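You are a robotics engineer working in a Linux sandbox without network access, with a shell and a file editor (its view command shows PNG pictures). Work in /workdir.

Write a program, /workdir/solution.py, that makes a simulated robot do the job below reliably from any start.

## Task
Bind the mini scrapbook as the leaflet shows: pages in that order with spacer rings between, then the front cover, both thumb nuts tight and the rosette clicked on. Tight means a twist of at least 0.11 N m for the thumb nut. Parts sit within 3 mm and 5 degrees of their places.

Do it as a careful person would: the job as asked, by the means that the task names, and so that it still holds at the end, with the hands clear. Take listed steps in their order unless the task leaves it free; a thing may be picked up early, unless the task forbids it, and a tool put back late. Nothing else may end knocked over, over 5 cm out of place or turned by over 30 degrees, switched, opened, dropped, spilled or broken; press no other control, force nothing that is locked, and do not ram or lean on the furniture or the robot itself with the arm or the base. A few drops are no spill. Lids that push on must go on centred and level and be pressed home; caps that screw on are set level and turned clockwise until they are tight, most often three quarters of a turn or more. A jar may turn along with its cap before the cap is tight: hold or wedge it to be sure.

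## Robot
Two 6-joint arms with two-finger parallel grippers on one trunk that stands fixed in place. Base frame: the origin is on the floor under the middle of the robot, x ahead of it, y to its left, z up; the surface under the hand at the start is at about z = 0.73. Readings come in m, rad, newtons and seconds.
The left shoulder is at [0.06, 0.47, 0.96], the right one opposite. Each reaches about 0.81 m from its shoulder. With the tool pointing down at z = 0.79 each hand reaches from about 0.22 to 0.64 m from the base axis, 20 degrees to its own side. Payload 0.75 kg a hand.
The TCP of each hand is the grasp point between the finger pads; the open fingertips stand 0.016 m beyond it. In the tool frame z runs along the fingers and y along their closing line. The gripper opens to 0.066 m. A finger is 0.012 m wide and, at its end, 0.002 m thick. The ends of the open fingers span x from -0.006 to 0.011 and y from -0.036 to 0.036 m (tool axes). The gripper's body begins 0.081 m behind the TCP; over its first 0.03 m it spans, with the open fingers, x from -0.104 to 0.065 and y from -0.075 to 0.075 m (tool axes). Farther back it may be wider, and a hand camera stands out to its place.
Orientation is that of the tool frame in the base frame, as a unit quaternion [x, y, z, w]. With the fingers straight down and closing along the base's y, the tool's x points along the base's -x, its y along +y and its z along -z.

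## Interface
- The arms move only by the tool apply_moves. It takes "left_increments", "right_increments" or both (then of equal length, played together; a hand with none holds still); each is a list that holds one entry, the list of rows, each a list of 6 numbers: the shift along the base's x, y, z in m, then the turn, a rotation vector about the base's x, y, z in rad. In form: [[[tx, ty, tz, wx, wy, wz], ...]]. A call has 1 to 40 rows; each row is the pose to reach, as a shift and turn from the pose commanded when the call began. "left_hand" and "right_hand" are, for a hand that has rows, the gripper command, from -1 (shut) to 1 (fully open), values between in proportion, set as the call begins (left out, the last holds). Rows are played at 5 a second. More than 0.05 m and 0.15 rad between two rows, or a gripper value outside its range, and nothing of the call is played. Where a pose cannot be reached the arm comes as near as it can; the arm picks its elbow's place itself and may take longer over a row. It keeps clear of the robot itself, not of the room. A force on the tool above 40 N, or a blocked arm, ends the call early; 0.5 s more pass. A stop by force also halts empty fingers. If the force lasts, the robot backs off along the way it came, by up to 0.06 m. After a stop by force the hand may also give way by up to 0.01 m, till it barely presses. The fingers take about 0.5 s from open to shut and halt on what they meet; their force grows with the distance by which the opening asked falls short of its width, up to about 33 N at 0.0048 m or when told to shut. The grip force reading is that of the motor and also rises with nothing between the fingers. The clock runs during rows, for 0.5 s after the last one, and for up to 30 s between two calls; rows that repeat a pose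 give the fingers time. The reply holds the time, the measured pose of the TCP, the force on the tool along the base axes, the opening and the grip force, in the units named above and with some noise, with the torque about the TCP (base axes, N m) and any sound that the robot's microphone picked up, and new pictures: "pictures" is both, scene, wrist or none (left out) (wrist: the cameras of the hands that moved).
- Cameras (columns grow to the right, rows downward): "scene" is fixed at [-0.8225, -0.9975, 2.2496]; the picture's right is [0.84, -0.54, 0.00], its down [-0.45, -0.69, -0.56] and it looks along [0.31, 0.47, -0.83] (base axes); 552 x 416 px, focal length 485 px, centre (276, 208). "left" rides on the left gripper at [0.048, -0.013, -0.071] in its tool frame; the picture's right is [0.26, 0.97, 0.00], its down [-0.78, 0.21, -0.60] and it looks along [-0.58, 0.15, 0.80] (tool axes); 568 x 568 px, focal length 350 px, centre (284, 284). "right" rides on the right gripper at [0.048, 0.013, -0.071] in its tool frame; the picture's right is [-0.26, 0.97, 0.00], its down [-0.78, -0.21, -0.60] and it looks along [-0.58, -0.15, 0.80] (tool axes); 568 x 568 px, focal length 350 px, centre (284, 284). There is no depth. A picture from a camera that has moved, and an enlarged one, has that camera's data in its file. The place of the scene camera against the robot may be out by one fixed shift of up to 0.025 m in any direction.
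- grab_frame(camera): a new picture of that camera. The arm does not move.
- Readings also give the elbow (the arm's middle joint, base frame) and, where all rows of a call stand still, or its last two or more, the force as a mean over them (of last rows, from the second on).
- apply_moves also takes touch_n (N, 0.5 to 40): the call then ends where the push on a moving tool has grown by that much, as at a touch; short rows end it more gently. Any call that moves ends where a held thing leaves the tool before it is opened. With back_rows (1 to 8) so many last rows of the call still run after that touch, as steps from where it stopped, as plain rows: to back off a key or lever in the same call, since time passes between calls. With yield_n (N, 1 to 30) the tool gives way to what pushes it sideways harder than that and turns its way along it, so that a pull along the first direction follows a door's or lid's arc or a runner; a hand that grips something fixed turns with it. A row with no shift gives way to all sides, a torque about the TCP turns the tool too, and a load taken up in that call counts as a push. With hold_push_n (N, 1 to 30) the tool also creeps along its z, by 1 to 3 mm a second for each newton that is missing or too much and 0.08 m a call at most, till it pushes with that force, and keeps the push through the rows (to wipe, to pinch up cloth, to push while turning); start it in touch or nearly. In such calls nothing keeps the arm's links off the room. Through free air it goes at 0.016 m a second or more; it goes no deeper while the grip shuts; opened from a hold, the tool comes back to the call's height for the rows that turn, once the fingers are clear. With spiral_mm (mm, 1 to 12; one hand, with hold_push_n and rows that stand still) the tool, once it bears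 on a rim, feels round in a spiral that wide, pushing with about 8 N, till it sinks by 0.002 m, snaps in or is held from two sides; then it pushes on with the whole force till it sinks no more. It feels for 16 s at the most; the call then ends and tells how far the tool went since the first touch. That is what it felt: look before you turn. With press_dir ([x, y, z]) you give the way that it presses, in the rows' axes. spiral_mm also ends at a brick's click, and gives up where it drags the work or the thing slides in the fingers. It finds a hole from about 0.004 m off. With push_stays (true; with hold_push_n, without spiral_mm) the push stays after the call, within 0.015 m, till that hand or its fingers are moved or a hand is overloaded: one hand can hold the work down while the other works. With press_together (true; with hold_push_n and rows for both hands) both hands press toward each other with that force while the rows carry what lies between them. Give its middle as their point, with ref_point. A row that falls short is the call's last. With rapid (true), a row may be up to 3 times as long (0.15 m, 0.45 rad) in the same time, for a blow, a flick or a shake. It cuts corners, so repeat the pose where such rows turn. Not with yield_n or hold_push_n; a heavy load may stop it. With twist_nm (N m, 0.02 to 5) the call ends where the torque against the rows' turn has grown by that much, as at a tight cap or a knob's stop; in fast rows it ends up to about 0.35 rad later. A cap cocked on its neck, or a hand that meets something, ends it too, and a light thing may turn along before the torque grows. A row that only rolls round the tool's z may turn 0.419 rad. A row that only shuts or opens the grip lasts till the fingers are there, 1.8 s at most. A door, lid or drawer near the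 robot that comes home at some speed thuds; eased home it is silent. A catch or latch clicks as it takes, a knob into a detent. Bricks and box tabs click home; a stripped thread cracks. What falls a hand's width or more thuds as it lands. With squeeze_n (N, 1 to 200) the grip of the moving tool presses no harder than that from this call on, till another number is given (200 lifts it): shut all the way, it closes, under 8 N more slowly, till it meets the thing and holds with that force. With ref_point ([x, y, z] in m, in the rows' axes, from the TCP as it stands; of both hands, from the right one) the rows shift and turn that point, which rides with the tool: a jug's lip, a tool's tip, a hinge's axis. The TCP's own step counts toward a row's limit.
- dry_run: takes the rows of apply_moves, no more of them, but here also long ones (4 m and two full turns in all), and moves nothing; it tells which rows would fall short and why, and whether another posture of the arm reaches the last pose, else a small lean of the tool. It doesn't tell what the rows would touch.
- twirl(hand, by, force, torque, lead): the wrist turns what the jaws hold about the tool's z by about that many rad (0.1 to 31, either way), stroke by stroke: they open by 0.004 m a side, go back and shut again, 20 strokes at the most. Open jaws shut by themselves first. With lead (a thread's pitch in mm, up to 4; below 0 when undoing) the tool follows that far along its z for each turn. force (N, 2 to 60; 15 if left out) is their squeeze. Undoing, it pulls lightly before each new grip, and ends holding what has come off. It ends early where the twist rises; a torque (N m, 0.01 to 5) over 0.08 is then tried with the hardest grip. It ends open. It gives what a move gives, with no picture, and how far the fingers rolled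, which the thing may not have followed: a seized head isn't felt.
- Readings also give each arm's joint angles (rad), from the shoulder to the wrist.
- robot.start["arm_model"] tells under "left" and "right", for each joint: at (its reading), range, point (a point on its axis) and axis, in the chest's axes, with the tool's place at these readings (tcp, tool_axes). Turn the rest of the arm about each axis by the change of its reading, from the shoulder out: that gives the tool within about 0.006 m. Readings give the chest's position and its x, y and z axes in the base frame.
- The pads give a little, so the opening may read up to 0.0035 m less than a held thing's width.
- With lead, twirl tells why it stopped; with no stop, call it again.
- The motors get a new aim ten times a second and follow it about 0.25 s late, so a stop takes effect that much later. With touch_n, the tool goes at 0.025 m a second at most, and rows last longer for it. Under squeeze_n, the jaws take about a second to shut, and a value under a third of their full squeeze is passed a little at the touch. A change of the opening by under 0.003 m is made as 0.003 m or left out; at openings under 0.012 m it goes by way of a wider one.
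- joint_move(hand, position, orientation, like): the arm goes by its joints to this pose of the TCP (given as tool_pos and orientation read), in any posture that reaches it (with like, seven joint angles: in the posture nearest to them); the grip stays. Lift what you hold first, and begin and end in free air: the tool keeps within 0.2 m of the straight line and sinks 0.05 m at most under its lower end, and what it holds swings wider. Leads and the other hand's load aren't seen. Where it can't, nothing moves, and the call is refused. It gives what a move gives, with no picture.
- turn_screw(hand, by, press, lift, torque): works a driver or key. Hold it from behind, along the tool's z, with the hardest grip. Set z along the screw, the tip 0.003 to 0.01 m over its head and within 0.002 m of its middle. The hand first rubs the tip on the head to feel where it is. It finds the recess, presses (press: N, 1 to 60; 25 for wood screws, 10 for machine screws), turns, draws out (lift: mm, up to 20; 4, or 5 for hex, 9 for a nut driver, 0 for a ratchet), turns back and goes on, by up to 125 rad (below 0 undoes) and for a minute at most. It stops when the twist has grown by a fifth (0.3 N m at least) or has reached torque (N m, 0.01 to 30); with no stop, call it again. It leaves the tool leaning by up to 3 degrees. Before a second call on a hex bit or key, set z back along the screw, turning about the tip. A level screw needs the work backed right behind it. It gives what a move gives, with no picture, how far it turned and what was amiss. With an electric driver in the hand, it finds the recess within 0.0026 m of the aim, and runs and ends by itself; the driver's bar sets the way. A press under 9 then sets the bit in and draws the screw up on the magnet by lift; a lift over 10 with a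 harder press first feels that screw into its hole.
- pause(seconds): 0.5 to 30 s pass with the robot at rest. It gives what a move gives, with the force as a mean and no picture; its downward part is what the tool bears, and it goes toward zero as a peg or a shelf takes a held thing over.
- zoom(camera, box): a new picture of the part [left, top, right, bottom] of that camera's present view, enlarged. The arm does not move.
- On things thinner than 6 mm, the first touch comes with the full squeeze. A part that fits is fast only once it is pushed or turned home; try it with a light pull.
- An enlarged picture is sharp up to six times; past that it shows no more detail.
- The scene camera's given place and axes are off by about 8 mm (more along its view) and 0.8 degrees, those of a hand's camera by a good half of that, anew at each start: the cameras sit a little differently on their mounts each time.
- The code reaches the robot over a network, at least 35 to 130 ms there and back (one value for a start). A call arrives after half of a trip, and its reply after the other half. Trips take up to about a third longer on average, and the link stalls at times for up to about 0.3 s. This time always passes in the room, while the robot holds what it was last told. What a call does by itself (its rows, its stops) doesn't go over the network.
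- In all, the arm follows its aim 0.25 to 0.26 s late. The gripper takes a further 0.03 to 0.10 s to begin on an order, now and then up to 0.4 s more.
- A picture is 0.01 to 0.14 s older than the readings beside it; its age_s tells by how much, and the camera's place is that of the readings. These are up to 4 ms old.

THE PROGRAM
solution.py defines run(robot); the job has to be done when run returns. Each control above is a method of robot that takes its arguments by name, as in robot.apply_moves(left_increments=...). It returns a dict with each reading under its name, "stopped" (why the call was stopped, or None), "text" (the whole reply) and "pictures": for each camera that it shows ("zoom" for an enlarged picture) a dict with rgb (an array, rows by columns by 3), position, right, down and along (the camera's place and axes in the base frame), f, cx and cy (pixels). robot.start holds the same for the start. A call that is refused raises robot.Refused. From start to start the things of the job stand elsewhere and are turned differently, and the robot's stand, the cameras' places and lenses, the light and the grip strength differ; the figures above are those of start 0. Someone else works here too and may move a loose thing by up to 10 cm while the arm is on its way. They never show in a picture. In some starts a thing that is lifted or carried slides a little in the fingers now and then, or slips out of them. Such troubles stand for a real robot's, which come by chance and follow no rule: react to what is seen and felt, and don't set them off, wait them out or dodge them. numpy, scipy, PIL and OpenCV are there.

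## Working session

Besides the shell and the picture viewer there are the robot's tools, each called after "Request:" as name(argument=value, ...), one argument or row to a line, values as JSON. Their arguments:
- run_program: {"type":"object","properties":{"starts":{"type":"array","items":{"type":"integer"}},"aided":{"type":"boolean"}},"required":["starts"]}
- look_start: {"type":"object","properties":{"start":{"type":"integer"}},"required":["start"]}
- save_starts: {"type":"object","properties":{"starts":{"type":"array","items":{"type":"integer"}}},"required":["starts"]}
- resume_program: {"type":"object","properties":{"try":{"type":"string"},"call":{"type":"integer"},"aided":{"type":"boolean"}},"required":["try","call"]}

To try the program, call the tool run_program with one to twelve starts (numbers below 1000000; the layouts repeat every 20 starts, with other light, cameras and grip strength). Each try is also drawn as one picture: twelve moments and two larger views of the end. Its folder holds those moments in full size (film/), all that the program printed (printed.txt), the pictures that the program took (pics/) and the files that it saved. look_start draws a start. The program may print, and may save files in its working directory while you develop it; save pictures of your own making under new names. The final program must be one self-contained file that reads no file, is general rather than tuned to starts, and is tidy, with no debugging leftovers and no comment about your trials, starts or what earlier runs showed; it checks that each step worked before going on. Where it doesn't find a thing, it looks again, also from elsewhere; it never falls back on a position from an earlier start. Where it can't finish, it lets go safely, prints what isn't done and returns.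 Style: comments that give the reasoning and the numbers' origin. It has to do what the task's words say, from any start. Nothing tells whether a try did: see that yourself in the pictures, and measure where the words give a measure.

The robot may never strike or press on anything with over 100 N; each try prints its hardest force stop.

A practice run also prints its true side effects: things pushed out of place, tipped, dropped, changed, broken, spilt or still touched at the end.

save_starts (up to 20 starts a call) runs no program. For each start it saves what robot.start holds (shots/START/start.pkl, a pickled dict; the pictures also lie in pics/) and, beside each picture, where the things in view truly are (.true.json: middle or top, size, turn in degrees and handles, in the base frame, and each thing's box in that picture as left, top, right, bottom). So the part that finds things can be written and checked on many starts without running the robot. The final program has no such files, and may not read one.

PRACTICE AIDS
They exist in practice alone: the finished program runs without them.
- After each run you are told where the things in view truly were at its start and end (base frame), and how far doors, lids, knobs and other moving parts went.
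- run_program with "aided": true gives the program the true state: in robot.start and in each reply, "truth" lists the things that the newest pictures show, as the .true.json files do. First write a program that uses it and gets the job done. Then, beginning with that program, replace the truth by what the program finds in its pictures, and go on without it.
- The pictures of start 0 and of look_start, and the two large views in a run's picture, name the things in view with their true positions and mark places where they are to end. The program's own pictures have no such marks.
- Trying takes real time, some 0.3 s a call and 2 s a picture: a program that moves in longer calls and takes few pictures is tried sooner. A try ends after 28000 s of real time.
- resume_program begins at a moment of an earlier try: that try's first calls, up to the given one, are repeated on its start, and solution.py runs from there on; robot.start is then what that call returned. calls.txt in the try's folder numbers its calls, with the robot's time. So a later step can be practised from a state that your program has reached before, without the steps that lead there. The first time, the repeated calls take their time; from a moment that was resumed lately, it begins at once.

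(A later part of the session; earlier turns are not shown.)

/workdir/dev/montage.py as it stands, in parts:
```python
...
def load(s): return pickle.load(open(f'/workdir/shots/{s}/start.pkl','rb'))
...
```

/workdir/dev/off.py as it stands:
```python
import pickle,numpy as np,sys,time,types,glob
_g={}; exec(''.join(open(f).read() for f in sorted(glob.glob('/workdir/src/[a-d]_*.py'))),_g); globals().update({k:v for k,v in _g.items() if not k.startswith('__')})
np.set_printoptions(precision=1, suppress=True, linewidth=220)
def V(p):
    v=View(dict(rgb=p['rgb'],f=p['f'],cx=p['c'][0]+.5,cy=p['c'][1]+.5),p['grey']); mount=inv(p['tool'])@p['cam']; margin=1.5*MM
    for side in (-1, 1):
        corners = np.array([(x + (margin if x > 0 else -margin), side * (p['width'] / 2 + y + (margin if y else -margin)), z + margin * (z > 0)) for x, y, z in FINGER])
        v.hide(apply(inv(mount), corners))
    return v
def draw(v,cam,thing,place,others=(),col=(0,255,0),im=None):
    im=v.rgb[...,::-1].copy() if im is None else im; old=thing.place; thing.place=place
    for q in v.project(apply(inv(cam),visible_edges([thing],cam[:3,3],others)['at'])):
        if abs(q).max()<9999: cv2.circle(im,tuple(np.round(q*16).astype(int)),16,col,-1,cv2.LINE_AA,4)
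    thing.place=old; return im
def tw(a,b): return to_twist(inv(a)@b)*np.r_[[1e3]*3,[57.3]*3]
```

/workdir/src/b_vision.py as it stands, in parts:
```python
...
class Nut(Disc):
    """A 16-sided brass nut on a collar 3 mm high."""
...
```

```bash
cd /workdir; for s in 0 2; do echo == $s; grep -e ' turn along' -e ' back along' runs/025_start$s/l.txt | sed -n 7,90p | awk 'NR%2==0 || NR>56' | sed 's/along//; s/across//' | cut -c1-190 | head -46; done
```

```text
== 0
 163.9 turn  -2.5  0.3 z -1.8 az -88 lean 25 w 16.4 g 8 F [ 13.  -10.2  -2.4] tw -0.00 e [ -1.4 -37.3  -9.    9.8   5.   -6.5] [((497, 30, 811), 118.0, 1)] 
 175.3 turn  -0.9  0.6 z 1.9 az -88 lean 26 w 16.0 g 10 F [11.9 -9.2 -1.4] tw -0.00 e [ -1.4 -36.3   0.7   5.9  -4.1  -5.5] [((497, 29, 812), 25.0, 2)] 
 186.9 turn  -0.3  0.6 z 3.5 az -88 lean 27 w 16.4 g 9 F [ 5.9 -5.1 -1.8] tw -0.06 e [ -4.3 -32.4  -0.1  14.2  -1.7  -9.6] [((498, 28, 814), -65.0, 2)] 
 198.9 turn  -0.9  0.9 z 0.8 az -88 lean 28 w 16.4 g 9 F [10.6 -7.4 -2.2] tw -0.02 e [ -0.5 -38.8   2.1   4.1  -3.5  -4.7] [((498, 28, 812), -154.0, 2)] 
 211.3 turn  -0.5  0.0 z 2.7 az -88 lean 29 w 16.4 g 8 F [ 8.9 -7.3 -0.9] tw -0.06 e [ -3.7 -33.1  -1.6  10.2  -2.2  -7.9] [((497, 30, 810), 115.0, 1)] 
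 220.2 turn  -1.8  0.4 z -0.1 az -80 lean 25 w 16.4 g 9 F [11.5 -8.3 -1.9] tw -0.02 e [ -2.5 -35.5  -5.8  11.6   1.4 -12.9] [((498, 29, 810), 34.0, 1)] 
 228.8 turn  -1.6  0.4 z -1.6 az -80 lean 26 w 17.2 g 9 F [11.6 -9.5 -2.4] tw -0.03 e [ -1.9 -38.4  -6.3   7.6   4.8  -9.4] [((498, 30, 808), -30.0, 1)] 
 238.3 turn  -2.4  0.2 z -1.6 az -81 lean 26 w 16.4 g 9 F [11.3 -9.7 -2.3] tw -0.01 e [ -1.8 -37.1  -7.6  10.2   2.2  -8.2] [((497, 30, 809), -102.0, 1)] 
 248.3 turn  -0.8  0.6 z 2.2 az -81 lean 27 w 17.2 g 9 F [ 9.2 -7.9 -1.2] tw 0.00 e [ -2.3 -34.1  -1.5   8.9  -1.4 -10.4] [((498, 30, 810), -169.0, 1)] 
 257.6 turn  -1.4  0.0 z -0.0 az -81 lean 27 w 16.4 g 9 F [ 7.8 -6.9 -2.9] tw -0.04 e [ -3.5 -36.7  -1.7  14.   -2.2  -8.3] [((497, 30, 809), 122.0, 1)] 
 266.7 turn  -0.2  0.3 z 2.4 az -81 lean 28 w 17.2 g 10 F [ 8.9 -8.  -1.5] tw -0.04 e [ -4.8 -34.4   1.6  15.4  -2.9  -9.9] [((497, 29, 811), 53.0, 2)] 
 276.3 turn  -0.9  0.6 z 1.7 az -81 lean 29 w 16.4 g 8 F [10.1 -8.4 -1.1] tw -0.04 e [ -2.1 -35.8   1.8   9.9  -4.9  -7.6] [((498, 29, 811), -13.0, 2)] 
 286.7 turn  -1.2  0.5 z 0.2 az -80 lean 30 w 17.2 g 10 F [ 8.6 -7.  -0.6] tw -0.01 e [ -3.  -34.8  -5.9   9.9   5.3 -10.8] [((498, 31, 806), -80.0, 0)] 
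 296.3 turn  -0.1  -0.2 z 2.5 az -81 lean 31 w 16.4 g 9 F [ 8.4 -5.9 -2.2] tw -0.03 e [ -3.7 -33.6  -0.1   7.6  -2.8  -7.8] [((497, 30, 809), -148.0, 1)] 
 306.4 turn  -1.2  0.2 z 1.5 az -81 lean 32 w 17.2 g 9 F [ 9.9 -6.  -1.2] tw 0.00 e [ -1.5 -33.5  -3.8   5.1  -0.7  -3.4] [((497, 30, 809), 141.0, 1)] 
 317.2 turn  -0.6  0.6 z 2.8 az -81 lean 33 w 16.4 g 10 F [ 4.5 -4.6 -1.9] tw -0.02 e [ -3.3 -33.7   3.7  15.8  -6.2 -12. ] [((498, 29, 810), 77.0, 1)] 
 325.4 turn  -1.5  1.4 z 1.2 az -81 lean 35 w 16.4 g 8 F [ 7.6 -4.6 -0.9] tw -0.00 e [ -2.  -35.2   0.9  15.9  -1.8 -10.3] [((499, 29, 809), 33.0, 1)] 
 333.5 turn  -2.4  1.1 z -0.5 az -74 lean 30 w 16.4 g 9 F [ 7.6 -6.1 -0.3] tw -0.01 e [ -1.6 -35.2  -4.8  13.6   0.5  -6. ] [((498, 30, 807), -5.0, 1)] 
 340.8 turn  -1.6  0.9 z 0.8 az -74 lean 31 w 16.4 g 10 F [ 7.3 -3.9 -0.7] tw -0.01 e [ -1.6 -36.1   1.6  13.4  -6.3 -10.1] [((498, 29, 808), -50.0, 1)] 
 348.3 turn  -1.7  0.6 z -0.3 az -74 lean 31 w 16.4 g 10 F [ 6.8 -6.1 -1.5] tw 0.01 e [ -1.2 -35.7  -4.3   6.1   1.1  -0.1] [((498, 30, 807), -95.0, 1)] 
 356.3 turn  -1.9  0.4 z 0.7 az -74 lean 32 w 16.4 g 9 F [ 7.3 -5.5  0.2] tw -0.04 e [ -1.9 -33.1  -4.5  11.4  -1.2  -8.6] [((498, 30, 807), -140.0, 1)] 
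 364.8 turn  -1.7  0.5 z -0.8 az -73 lean 33 w 16.4 g 9 F [ 5.5 -6.4  1. ] tw -0.04 e [ -1.4 -36.   -4.7   6.8   1.8  -7.9] [((497, 31, 806), 175.0, 1)] 
 372.2 turn  -1.4  1.0 z 1.3 az -74 lean 34 w 16.4 g 9 F [ 7.2 -5.6 -0.9] tw -0.01 e [ -0.6 -34.4   0.6  10.   -5.1  -4.9] [((499, 29, 808), 129.0, 2)] 
 380.2 turn  -1.9  0.5 z 0.3 az -74 lean 35 w 16.4 g 9 F [ 4.9 -4.4 -3. ] tw -0.01 e [ -1.7 -35.2   0.5  15.7  -6.1 -11.9] [((498, 29, 808), 85.0, 2)] 
 388.2 turn  -0.8  0.2 z 2.4 az -74 lean 36 w 16.4 g 9 F [ 7.  -5.2 -1.7] tw -0.05 e [ -2.4 -32.9   1.6  11.1  -6.4  -4.7] [((498, 29, 808), 39.0, 1)] 
 396.5 turn  -0.8  0.2 z 0.6 az -74 lean 38 w 16.4 g 9 F [ 7.2 -5.2 -0.3] tw -0.04 e [ -1.5 -35.9   1.    5.6  -4.2   1.4] [((498, 30, 807), -6.0, 1)] 
 404.9 turn  -1.0  0.1 z 1.3 az -74 lean 38 w 16.4 g 9 F [ 7.2 -5.5 -1. ] tw -0.07 e [ -2.8 -34.5   3.6  19.3  -7.6 -15.6] [((498, 30, 807), -51.0, 1)] 
 411.7 turn  0.0  0.6 z 2.2 az -74 lean 40 w 16.4 g 8 F [ 6.1 -4.7 -1.6] tw -0.01 e [ -3.  -34.6   4.3  13.3  -3.8  -9.9] [((498, 29, 808), -95.0, 2)] 
 415.5  back  -0.4  -0.4 z -0.7 az -24 lean 35 w 27.2 g 0 F [ 7.6 -9.1 -3.1] tw 0.00 e [  4.4 -39.1   5.4 -22.9  -4.1  22.4] [((498, 31, 804), -95.0, 0)] 
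 418.5 turn  -1.1  0.0 z -0.0 az -67 lean 35 w 16.4 g 8 F [ 8.2 -6.1  1. ] tw -0.05 e [ -1.9 -36.4   0.4   7.2  -4.6  -4.2] [((497, 30, 805), -133.0, 0)] 
 421.5  back  0.8  -1.4 z 1.7 az -24 lean 35 w 27.2 g 0 F [ 7.3 -8.  -1.6] tw 0.07 e [  3.2 -38.3  10.3 -20.8  -5.9  17.8] [((498, 31, 804), -133.0, 0)] 
 425.7 turn  0.3  -0.2 z 2.5 az -67 lean 35 w 16.4 g 9 F [ 6.2 -5.4 -0.9] tw -0.05 e [ -5.1 -34.8   7.6  23.8  -9.3 -20.9] [((497, 30, 806), -178.0, 1)] 
 428.9  back  -2.0  0.2 z -2.0 az -23 lean 36 w 27.2 g 0 F [  7.3 -10.5  -3. ] tw 0.05 e [  1.9 -37.7  -3.5  -5.8  -1.6  -3.6] [((498, 31, 804), -178.0, 0)] 
 431.9 turn  -1.8  0.3 z -0.6 az -66 lean 36 w 16.4 g 9 F [ 8.9 -8.6 -3.7] tw -0.06 e [ -3.7 -34.1  -5.   18.    2.8 -17.5] [((498, 30, 806), 137.0, 1)] 
 435.3  back  -2.5  -0.1 z -2.5 az -23 lean 37 w 27.2 g 0 F [ 7.4 -9.7 -3.2] tw 0.05 e [  2.1 -38.2  -1.9 -14.3  -4.2   2.5] [((498, 31, 804), 137.0, 0)] 
 438.9 turn  -0.2  -0.4 z 1.6 az -66 lean 37 w 17.2 g 12 F [ 6.4 -6.6 -3. ] tw -0.01 e [ -5.2 -32.9  -0.   16.2  -0.3 -19. ] [((497, 29, 808), 107.0, 1)] 
 443.0  back  -0.5  -0.6 z -0.1 az -24 lean 39 w 27.2 g 0 F [ 7.5 -9.1 -2.4] tw 0.01 e [  2.2 -37.6   3.1 -11.9  -2.9  12.8] [((498, 31, 804), 108.0, 0)] 
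 446.0 turn  -0.1  0.6 z 1.7 az -66 lean 38 w 17.2 g 12 F [ 5.8 -5.1 -2.3] tw -0.03 e [ -2.8 -34.6   3.7  12.5  -3.9 -11.9] [((498, 29, 808), 105.0, 2)] 
 449.6  back  -1.4  -1.3 z -0.6 az -23 lean 40 w 27.2 g 0 F [ 6.6 -8.  -2.9] tw 0.03 e [  0.4 -36.9   0.5  -9.   -1.7   1.3] [((498, 31, 804), 106.0, 0)] 
 453.8 turn  -1.9  0.5 z -0.3 az -66 lean 40 w 16.8 g 10 F [ 8.2 -5.4 -2.9] tw -0.02 e [ -1.2 -33.1  -6.7   1.7   3.2   0.5] [((498, 29, 807), 102.0, 1)] 
 457.8  back  -0.2  -2.2 z 0.4 az -23 lean 42 w 26.8 g 0 F [ 6.  -8.1 -3. ] tw 0.05 e [ -0.  -38.2   5.3  -6.3  -1.7  -0.8] [((498, 31, 804), 102.0, 0)] 
 462.4 turn  -0.1  0.4 z 1.5 az -66 lean 41 w 16.8 g 11 F [ 5.9 -4.   0.7] tw 0.00 e [ -2.8 -34.    2.4  11.7  -2.1 -11.6] [((498, 29, 807), 102.0, 1)] 
 465.6  back  -0.6  -0.3 z -0.3 az -24 lean 43 w 26.8 g 0 F [ 6.3 -7.8 -3.1] tw 0.01 e [  4.  -36.8   4.4 -28.4  -0.8  25. ] [((498, 31, 804), 102.0, 0)] 
 470.2 turn  0.3  0.3 z 2.4 az -67 lean 43 w 16.8 g 11 F [ 5.8 -3.  -2.4] tw -0.02 e [ -4.7 -32.7   4.8  24.7  -1.5 -20.6] [((498, 29, 808), 102.0, 2)] 
 473.1  back  -0.4  -1.1 z 0.6 az -31 lean 38 w 26.8 g 0 F [ 6.1 -7.9 -2.9] tw 0.03 e [  0.  -36.7   4.9  -3.8  -7.5   2.4] [((498, 31, 804), 102.0, 0)] 
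 476.2 turn  -0.4  0.1 z 2.3 az -59 lean 38 w 16.4 g 9 F [ 8.4 -6.9 -2.5] tw -0.05 e [ -0.9 -32.1   0.7  -3.3  -6.4   0.7] [((498, 29, 808), 102.0, 2)] 
== 2
 271.6 turn  -1.9  1.2 z 1.4 az -98 lean 17 w 16.3 g 9 F [ 2.9 -2.7 -1.3] tw 0.02 e [ -1.  -34.3  -2.3  11.    0.1 -11.4] [((448, 31, 811), 59.0, 1)] 
 281.8 turn  -2.1  0.7 z -0.1 az -99 lean 17 w 16.3 g 9 F [ 8.9 -9.6 -0.8] tw -0.00 e [ -1.3 -36.6  -2.5  11.    0.2  -9.7] [((448, 32, 810), -31.0, 1)] 
 292.7 turn  -1.9  0.5 z 1.0 az -99 lean 18 w 16.3 g 8 F [10.5 -9.7 -1.9] tw 0.00 e [ -1.4 -35.5  -0.7  10.4  -3.5  -7.3] [((447, 31, 810), -120.0, 1)] 
 303.6 turn  -2.3  0.3 z -0.3 az -99 lean 19 w 16.3 g 8 F [ 11.3 -10.8  -1.1] tw -0.02 e [ -1.1 -36.   -4.1   9.7   0.   -9.6] [((447, 31, 811), 150.0, 1)] 
 313.9 turn  -1.4  0.5 z 1.1 az -99 lean 19 w 16.3 g 9 F [ 8.3 -6.9 -1.3] tw 0.01 e [ -2.2 -35.   -1.   10.5  -1.4 -10.1] [((447, 30, 811), 60.0, 1)] 
 324.2 turn  -1.8  0.3 z 0.8 az -99 lean 20 w 16.3 g 8 F [10.4 -9.1 -2.3] tw -0.01 e [ -2.5 -35.3  -0.9  13.3  -2.6 -11.8] [((447, 32, 810), -31.0, 1)] 
 335.7 turn  -1.8  1.2 z 2.3 az -99 lean 21 w 16.3 g 8 F [ 9.5 -9.6  0.2] tw -0.03 e [ -2.7 -33.7   2.2  17.3  -4.3 -11.8] [((448, 31, 811), -120.0, 0)] 
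 346.6 turn  -2.1  0.9 z 0.1 az -99 lean 23 w 16.3 g 8 F [10.2 -8.3 -1.3] tw 0.03 e [ -0.9 -35.8  -2.1  10.5   0.8  -8.6] [((447, 31, 809), 150.0, 1)] 
 357.4 turn  -2.1  0.9 z 1.4 az -99 lean 23 w 16.3 g 8 F [ 9.9 -9.  -1.1] tw -0.03 e [ -1.7 -34.4   0.7  14.3  -3.6  -9.5] [((448, 31, 810), 60.0, 1)] 
 367.0 turn  -2.1  0.8 z -0.3 az -91 lean 19 w 16.3 g 8 F [ 10.7 -10.   -1.1] tw -0.07 e [ -2.3 -36.3  -2.2  14.9  -0.2 -15.5] [((448, 32, 808), -23.0, 2)] 
 376.1 turn  -0.8  1.5 z 2.6 az -91 lean 20 w 16.3 g 8 F [ 6.2 -6.4 -2.1] tw -0.03 e [ -0.8 -36.5   7.8   8.9  -9.4 -10.7] [((448, 31, 811), -113.0, 0)] 
 385.9 turn  -1.8  0.5 z 1.0 az -91 lean 21 w 16.3 g 8 F [ 8.5 -9.2 -2. ] tw -0.04 e [ -0.7 -33.5  -3.7   6.7  -0.8  -8.6] [((447, 32, 807), 157.0, 1)] 
 394.9 turn  -2.6  0.8 z -1.1 az -91 lean 22 w 16.3 g 8 F [ 4.4 -5.5 -2.8] tw -0.01 e [  0.4 -36.6  -4.5   7.5   1.4  -6.8] [((448, 32, 807), 67.0, 2)] 
 404.3 turn  -1.2  0.8 z 2.9 az -92 lean 22 w 16.3 g 9 F [ 8.2 -6.5 -1.5] tw 0.01 e [ -0.4 -34.1   4.8   7.2 -10.3  -6.5] [((448, 31, 809), -24.0, 1)] 
 413.6 turn  -1.1  1.0 z 1.7 az -92 lean 23 w 16.3 g 8 F [ 4.1 -5.  -2.3] tw -0.02 e [ -0.4 -36.1   4.1   6.1  -6.6  -3.2] [((448, 31, 809), -113.0, 0)] 
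 422.6 turn  -1.7  1.3 z 1.6 az -91 lean 23 w 16.3 g 8 F [ 9.2 -8.1 -1. ] tw -0.00 e [ -1.3 -34.3   1.5  12.5  -3.7 -14. ] [((448, 31, 808), 157.0, 0)] 
 432.4 turn  -2.0  1.2 z 1.7 az -91 lean 24 w 16.3 g 8 F [ 6.1 -6.2 -1.8] tw 0.00 e [ -0.5 -32.8  -0.9  10.5  -2.8  -8.9] [((448, 31, 808), 67.0, 1)] 
 443.9 turn  -1.2  0.9 z 2.5 az -92 lean 26 w 16.3 g 8 F [ 6.7 -6.4 -0.6] tw -0.01 e [ -0.6 -33.9   4.2   8.8  -8.6  -6.9] [((448, 31, 808), -24.0, 1)] 
 454.6 turn  -1.5  0.7 z 2.2 az -92 lean 27 w 16.3 g 8 F [ 8.4 -7.4 -0.1] tw -0.03 e [ -1.7 -32.8   2.5  13.3  -6.8 -13. ] [((447, 31, 808), -113.0, 1)] 
 464.9 turn  -1.5  1.2 z 2.7 az -84 lean 23 w 16.3 g 8 F [ 8.1 -8.   0.2] tw -0.04 e [ -0.  -32.8   3.2   8.2  -8.8  -9.8] [((448, 31, 807), 164.0, 1)] 
 472.5 turn  -1.3  0.7 z 1.2 az -84 lean 24 w 16.3 g 9 F [ 7.1 -7.4 -2.7] tw 0.01 e [ -1.4 -34.2   0.7   9.2  -4.  -13.6] [((448, 30, 806), 121.0, 1)] 
 480.7 turn  -0.7  1.3 z 1.8 az -84 lean 25 w 16.3 g 8 F [ 8.4 -9.  -0.1] tw 0.03 e [ -0.5 -34.6   2.9   6.2  -3.8 -10. ] [((448, 30, 807), 119.0, 1)] 
 489.0 turn  -5.6  4.4 z 0.4 az -84 lean 25 w 16.3 g 9 F [ 6.4 -3.2 -0.4] tw -0.01 e [  6.2 -32.9  -2.2  18.3  -5.  -13.3] [((451, 29, 807), 115.0, 3)] 
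 498.2 turn  -0.7  1.3 z 3.2 az -84 lean 27 w 16.7 g 9 F [ 8.5 -7.8 -1. ] tw -0.05 e [ -1.6 -31.5   3.1  11.3  -5.2 -13.8] [((448, 29, 808), 116.0, 2)] 
 507.3 turn  -1.1  1.3 z 1.6 az -84 lean 28 w 16.7 g 8 F [ 8.2 -7.8 -1.4] tw -0.07 e [ -1.1 -33.7   2.1  10.3  -3.3 -10.1] [((448, 30, 807), 115.0, 1)] 
 517.2 turn  -4.5  4.8 z 1.3 az -84 lean 29 w 16.3 g 9 F [ 7.7 -4.   1.7] tw -0.03 e [  7.5 -33.8   2.3  11.7  -7.3  -6.2] [((452, 29, 809), 115.0, 4)] 
 527.1 turn  -0.4  1.3 z 2.7 az -85 lean 30 w 16.3 g 8 F [ 7.5 -7.6 -1.5] tw -0.05 e [ -1.3 -32.8   4.5   8.9  -5.3  -4.9] [((448, 29, 807), 115.0, 2)] 
 536.8 turn  -0.5  1.1 z 2.7 az -85 lean 31 w 16.7 g 8 F [ 8.  -7.2 -1.1] tw -0.04 e [ -1.8 -32.8   6.   13.7  -7.7  -7. ] [((448, 29, 808), 115.0, 2)] 
 540.2  back  0.3  1.5 z -0.6 az -13 lean 32 w 27.5 g 0 F [  7.2 -11.3  -2.8] tw 0.04 e [  7.5 -36.4   1.9 -16.3  -1.1  13.3] [((448, 31, 804), 115.0, 0)] 
 546.5 turn  -1.0  1.3 z 2.0 az -84 lean 32 w 16.7 g 9 F [ 8.4 -6.7 -1.1] tw -0.03 e [ -2.2 -32.6   4.3  17.7  -4.9 -13.5] [((448, 29, 808), 112.0, 2)] 
 549.6  back  0.0  0.5 z 0.3 az -20 lean 28 w 26.5 g 0 F [ 7.8 -9.1 -1.4] tw 0.03 e [  5.9 -35.8   3.4 -15.9  -3.2  17. ] [((448, 31, 804), 112.0, 0)] 
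 553.1 turn  -0.6  1.2 z 1.5 az -77 lean 28 w 17.3 g 10 F [ 7.6 -8.3 -1.2] tw -0.00 e [ -2.2 -34.1   3.6  13.1  -3.8 -14.6] [((448, 30, 806), 112.0, 1)] 
 556.0  back  -0.2  1.1 z -1.0 az -20 lean 28 w 27.2 g 0 F [ 6.3 -8.9 -1.5] tw 0.01 e [  6.3 -36.4  -1.2 -11.3   2.7  13. ] [((448, 31, 804), 112.0, 0)] 
 560.0 turn  -0.8  0.9 z 1.9 az -77 lean 28 w 17.3 g 10 F [ 8.4 -7.2 -0.9] tw -0.01 e [ -3.4 -32.6   3.2  18.4  -4.8 -18.3] [((448, 30, 807), 112.0, 1)] 
 602.7  back  0.6  1.8 z -1.7 az 6 lean 13 w 26.9 g 0 F [  8.7 -11.7  -2.7] tw -0.02 e [  5.1 -40.2  -0.7  -3.5   5.7   6.4] [((410, 31, 809), 103.0, 0), ((448, 31, 804), 112.0, 0)] 
 605.1 turn  -1.7  0.2 z -0.6 az -71 lean 7 w 15.6 g 28 F [ 3.  -3.1 -0.5] tw 0.02 e [0. 0. 0. 0. 0. 0.] [((410, 31, 811), 41.0, 1), ((448, 32, 805), 113.0, 1)] stopped in row 9 (left hand):
 608.1  back  1.3  -1.0 z 14.6 az 6 lean 15 w 26.9 g 0 F [-3.   5.6 -2.4] tw 0.02 e [ -5.7 -29.7  33.5  19.  -41.7  -7.3] [((409, 32, 809), 41.0, 0), ((447, 31, 804), 113.0, 0)] 
 611.0 turn  2.1  3.8 z 14.2 az -108 lean 15 w 15.6 g 0 F [ 4.8 -4.7 -2.1] tw -0.02 e [  1.6 -20.1  13.7  -7.4  -5.3 -11.4] [((409, 32, 809), 30.0, 0), ((447, 31, 804), 113.0, 0)] 
 614.0  back  1.4  -2.5 z 14.3 az 6 lean 19 w 26.9 g 0 F [-2.8  5.8 -2.9] tw 0.03 e [ -5.2 -30.2  33.6  14.1 -44.7  -2.5] [((409, 32, 809), 30.0, 0), ((447, 31, 804), 113.0, 0)] 
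 616.8 turn  2.4  5.1 z 13.8 az -108 lean 19 w 15.6 g 0 F [ 10.8 -11.2  -1.8] tw -0.04 e [  2.3 -19.6  10.7 -10.2  -4.5 -11.8] [((410, 32, 809), 10.0, 0), ((448, 31, 804), 113.0, 0)] 
 619.6  back  2.6  -3.5 z 13.9 az -1 lean 18 w 26.9 g 0 F [ 0.9 -1.  -3.2] tw 0.04 e [ -6.8 -28.8  29.2  21.5 -33.4  -8.1] [((410, 32, 809), 10.0, 0), ((448, 31, 804), 113.0, 0)] 
 622.3 turn  4.4  4.0 z 14.3 az -101 lean 18 w 16.0 g 0 F [  8.9 -10.1  -0.6] tw -0.03 e [ -2.6 -18.8  12.8  -2.8  -5.  -17.2] [((414, 31, 811), -20.0, 4), ((452, 31, 805), 112.0, 4)] 
 625.1  back  3.7  -6.9 z 17.5 az -1 lean 23 w 26.9 g 0 F [ 5.2 -9.5 -0.4] tw 0.03 e [ -7.  -26.5  36.7  17.6 -32.5  -8.2] [((410, 32, 809), -20.0, 0), ((448, 31, 804), 112.0, 0)] 
 627.7 turn  3.3  4.6 z 14.2 az -101 lean 22 w 16.0 g 0 F [ 10.3 -10.   -0.4] tw -0.05 e [ -0.  -18.3  12.   -5.2  -6.  -13.7] [((410, 31, 809), -45.0, 0), ((448, 31, 804), 112.0, 0)] 
 630.3  back  4.3  -4.8 z 13.9 az -8 lean 22 w 26.9 g 0 F [ 4.7 -8.9 -1.2] tw 0.02 e [ -6.9 -29.5  31.3  23.4 -28.7 -13.3] [((410, 31, 809), -45.0, 0), ((448, 31, 804), 112.0, 0)] 
 632.8 turn  3.5  5.2 z 14.9 az -94 lean 22 w 16.0 g 0 F [ 7.5 -8.7 -1.4] tw -0.08 e [  2.2 -15.9   9.9  -7.8  -2.2  -8.4] [((410, 31, 808), -57.0, 0), ((448, 31, 804), 112.0, 0)] 
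```

```bash
cd /workdir; grep TEXT runs/025_start[026]/l.txt | cut -c1-330 | awk '{k=$3$4$5$6; if (c[k]++<2) print}' | head; grep -n -e PIC -e 'see thumb' -e TRUTH -e put_down runs/025_start6/l.txt | sed -n '/107.4/,/162/p' | cut -c1-150 | head -40
```

```text
runs/025_start0/l.txt: 525.1 TEXT left hand out of reach, approached as far as the arm can: row 3 (row 3: the arm can't take that pose from this posture; short by 0.003 m and 0.105 rad)
runs/025_start0/l.txt: 636.3 TEXT left hand out of reach, approached as far as the arm can: row 3 (row 3: the arm can't take that pose from this posture; short by 0.004 m and 0.105 rad)
runs/025_start2/l.txt: 605.1 TEXT stopped in row 9 (left hand): the held thing left the tool; the commanded pose is now the measured one
runs/025_start2/l.txt: 659.3 TEXT stopped in row 4 (left hand): the held thing left the tool; the commanded pose is now the measured one
113: 107.4 PIC 24
114: 107.4 PIC 25
115: 107.4    r see thumb nut 0.97 [ 0.1  0.4 -0.9] 1.1 
118: 110.2 PIC 26
119: 110.2    r see thumb nut 0.98 [-0.4  0.1  0.8] 0.4 
128: 120.2 TRUTH nut(542,-20,839|89|1)
129: 120.2 PIC 27
130: 120.2    r see thumb nut 0.83 [-1.9  0.4  1.1] 1.2 
145: 129.7 TRUTH cover(528,-75,755|-90|1) nut(549,-17,814|89|0) cover(528,-75,778|-90|1)
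146: 129.7 PIC 28
147: 129.7    r see thumb nut 0.80 [-1.8  0.3  0.9] 1.1 
150: 131.7 TRUTH nut(550,-16,839|88|1)
151: 131.7 PIC 29
152: 131.7    r see thumb nut 0.81 [-0.5  0.1  0.4] 0.3 
164: 139.3 TRUTH cover(529,-75,755|-90|1) nut(551,-17,813|88|0) cover(528,-74,778|-90|1)
165: 139.3 PIC 30
166: 139.3    r see thumb nut 0.75 [-0.6  0.1  0.1] 1.7 
169: 141.5 TRUTH nut(551,-17,842|87|1)
170: 141.5 PIC 31
171: 141.5    r see thumb nut 0.80 [-0.4  0.1  0.2] 0.3 
183: 149.0 TRUTH nut(551,-15,814|88|2) cover(529,-74,779|-90|1)
184: 149.0 PIC 32
185: 149.0    r see thumb nut 0.81 [-0.5  0.1  0.3] 0.5 
188: 151.3 TRUTH cover(529,-75,754|-90|0) nut(553,-17,839|87|1)
189: 151.3 PIC 33
190: 151.3    r see thumb nut 0.81 [-0.4  0.1  0.1] 0.8 
206: 161.8 TRUTH nut(554,-13,811|87|0)
207: 161.8 PIC 34
208: 161.8    r see thumb nut 0.81 [ 0.5 -0.1 -0.3] 0.9 
211: 164.2 TRUTH nut(550,-18,839|87|0)
212: 164.2 PIC 35
213: 164.2    r see thumb nut 0.85 [-0.2  0.   0. ] 1.2 
229: 174.8 TRUTH cover(528,-75,755|-90|0) nut(551,-14,814|87|1)
230: 174.8 PIC 36
231: 174.8    r see thumb nut 0.80 [ 0.1 -0.  -0. ] 0.5 
234: 176.8 TRUTH nut(552,-16,842|86|1)
235: 176.8 PIC 37
236: 176.8    r see thumb nut 0.85 [ 0.1 -0.  -0. ] 0.2 
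247: 183.6 TRUTH nut(552,-16,814|86|2)
248: 183.6 PIC 38
```

```bash
cd /workdir; cat >> dev/off.py <<'E'
def views(path):
    out=[]; f=open(path,'rb')
    while True:
        try: p=pickle.load(f)
        except Exception: return out
        p['rgb']=cv2.imdecode(p['jpg'],1)[...,::-1].copy(); out.append(p)
def tile(ims,name,cols=3,size=400):
    ims=[cv2.resize(i,(size,size),interpolation=cv2.INTER_AREA) for i in ims]
    while len(ims)%cols: ims.append(ims[0]*0)
    cv2.imwrite(name,np.vstack([np.hstack(ims[i:i+cols]) for i in range(0,len(ims),cols)]))
E
cat > dev/t18.py <<'E'
from off import *
P=views('/workdir/runs/025_start6/views.pkl'); ims=[]
for k in (26,27,28,30,34,37):
    p=P[k]; v=V(p); n=Nut(); print(k,p['f'],p['held'][:3,3]*1e3)
    ims.append(draw(v,p['cam'],n,p['tool']@p['held']))
tile(ims,'/workdir/dev/a.png')
E
cd dev; python3 t18.py
```

```text
Traceback (most recent call last):
  File "/workdir/dev/t18.py", line 4, in <module>
    p=P[k]; v=V(p); n=Nut(); print(k,p['f'],p['held'][:3,3]*1e3)
                                            ~~~~~~~~~^^^^^^
TypeError: 'NoneType' object is not subscriptable
```

View /workdir/dev/a.png

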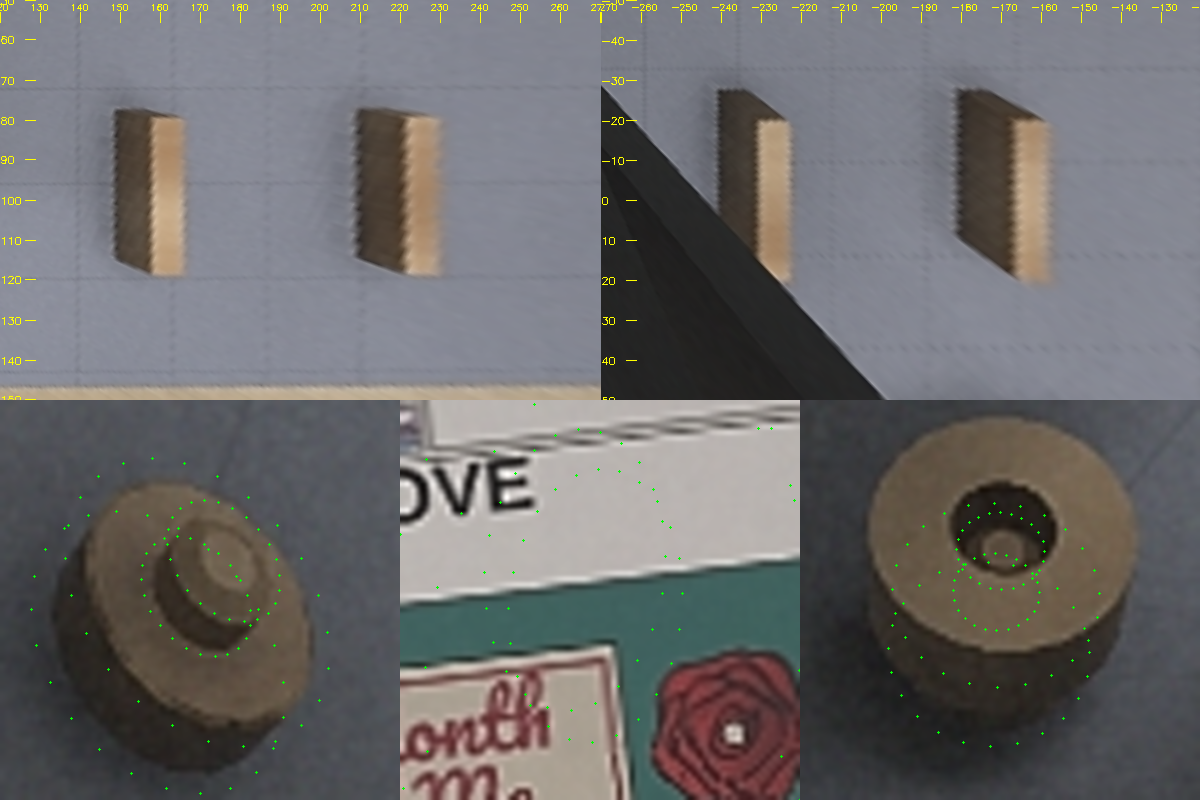

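```bash
cd /workdir/dev; sed -i 's/(26,27,28,30,34,37)/(27,28,29,30,34,37)/' t18.py; python3 t18.py
```

```text
27 925.0 [ 6.5 -0.  21. ]
28 1104.8 [ 7.8  0.4 19.2]
29 805.2 [ 9.   0.6 17.6]
30 1080.8 [ 9.3  0.7 17.1]
34 1104.8 [10.5  1.  15.5]
37 742.1 [10.4  1.  15.9]
```

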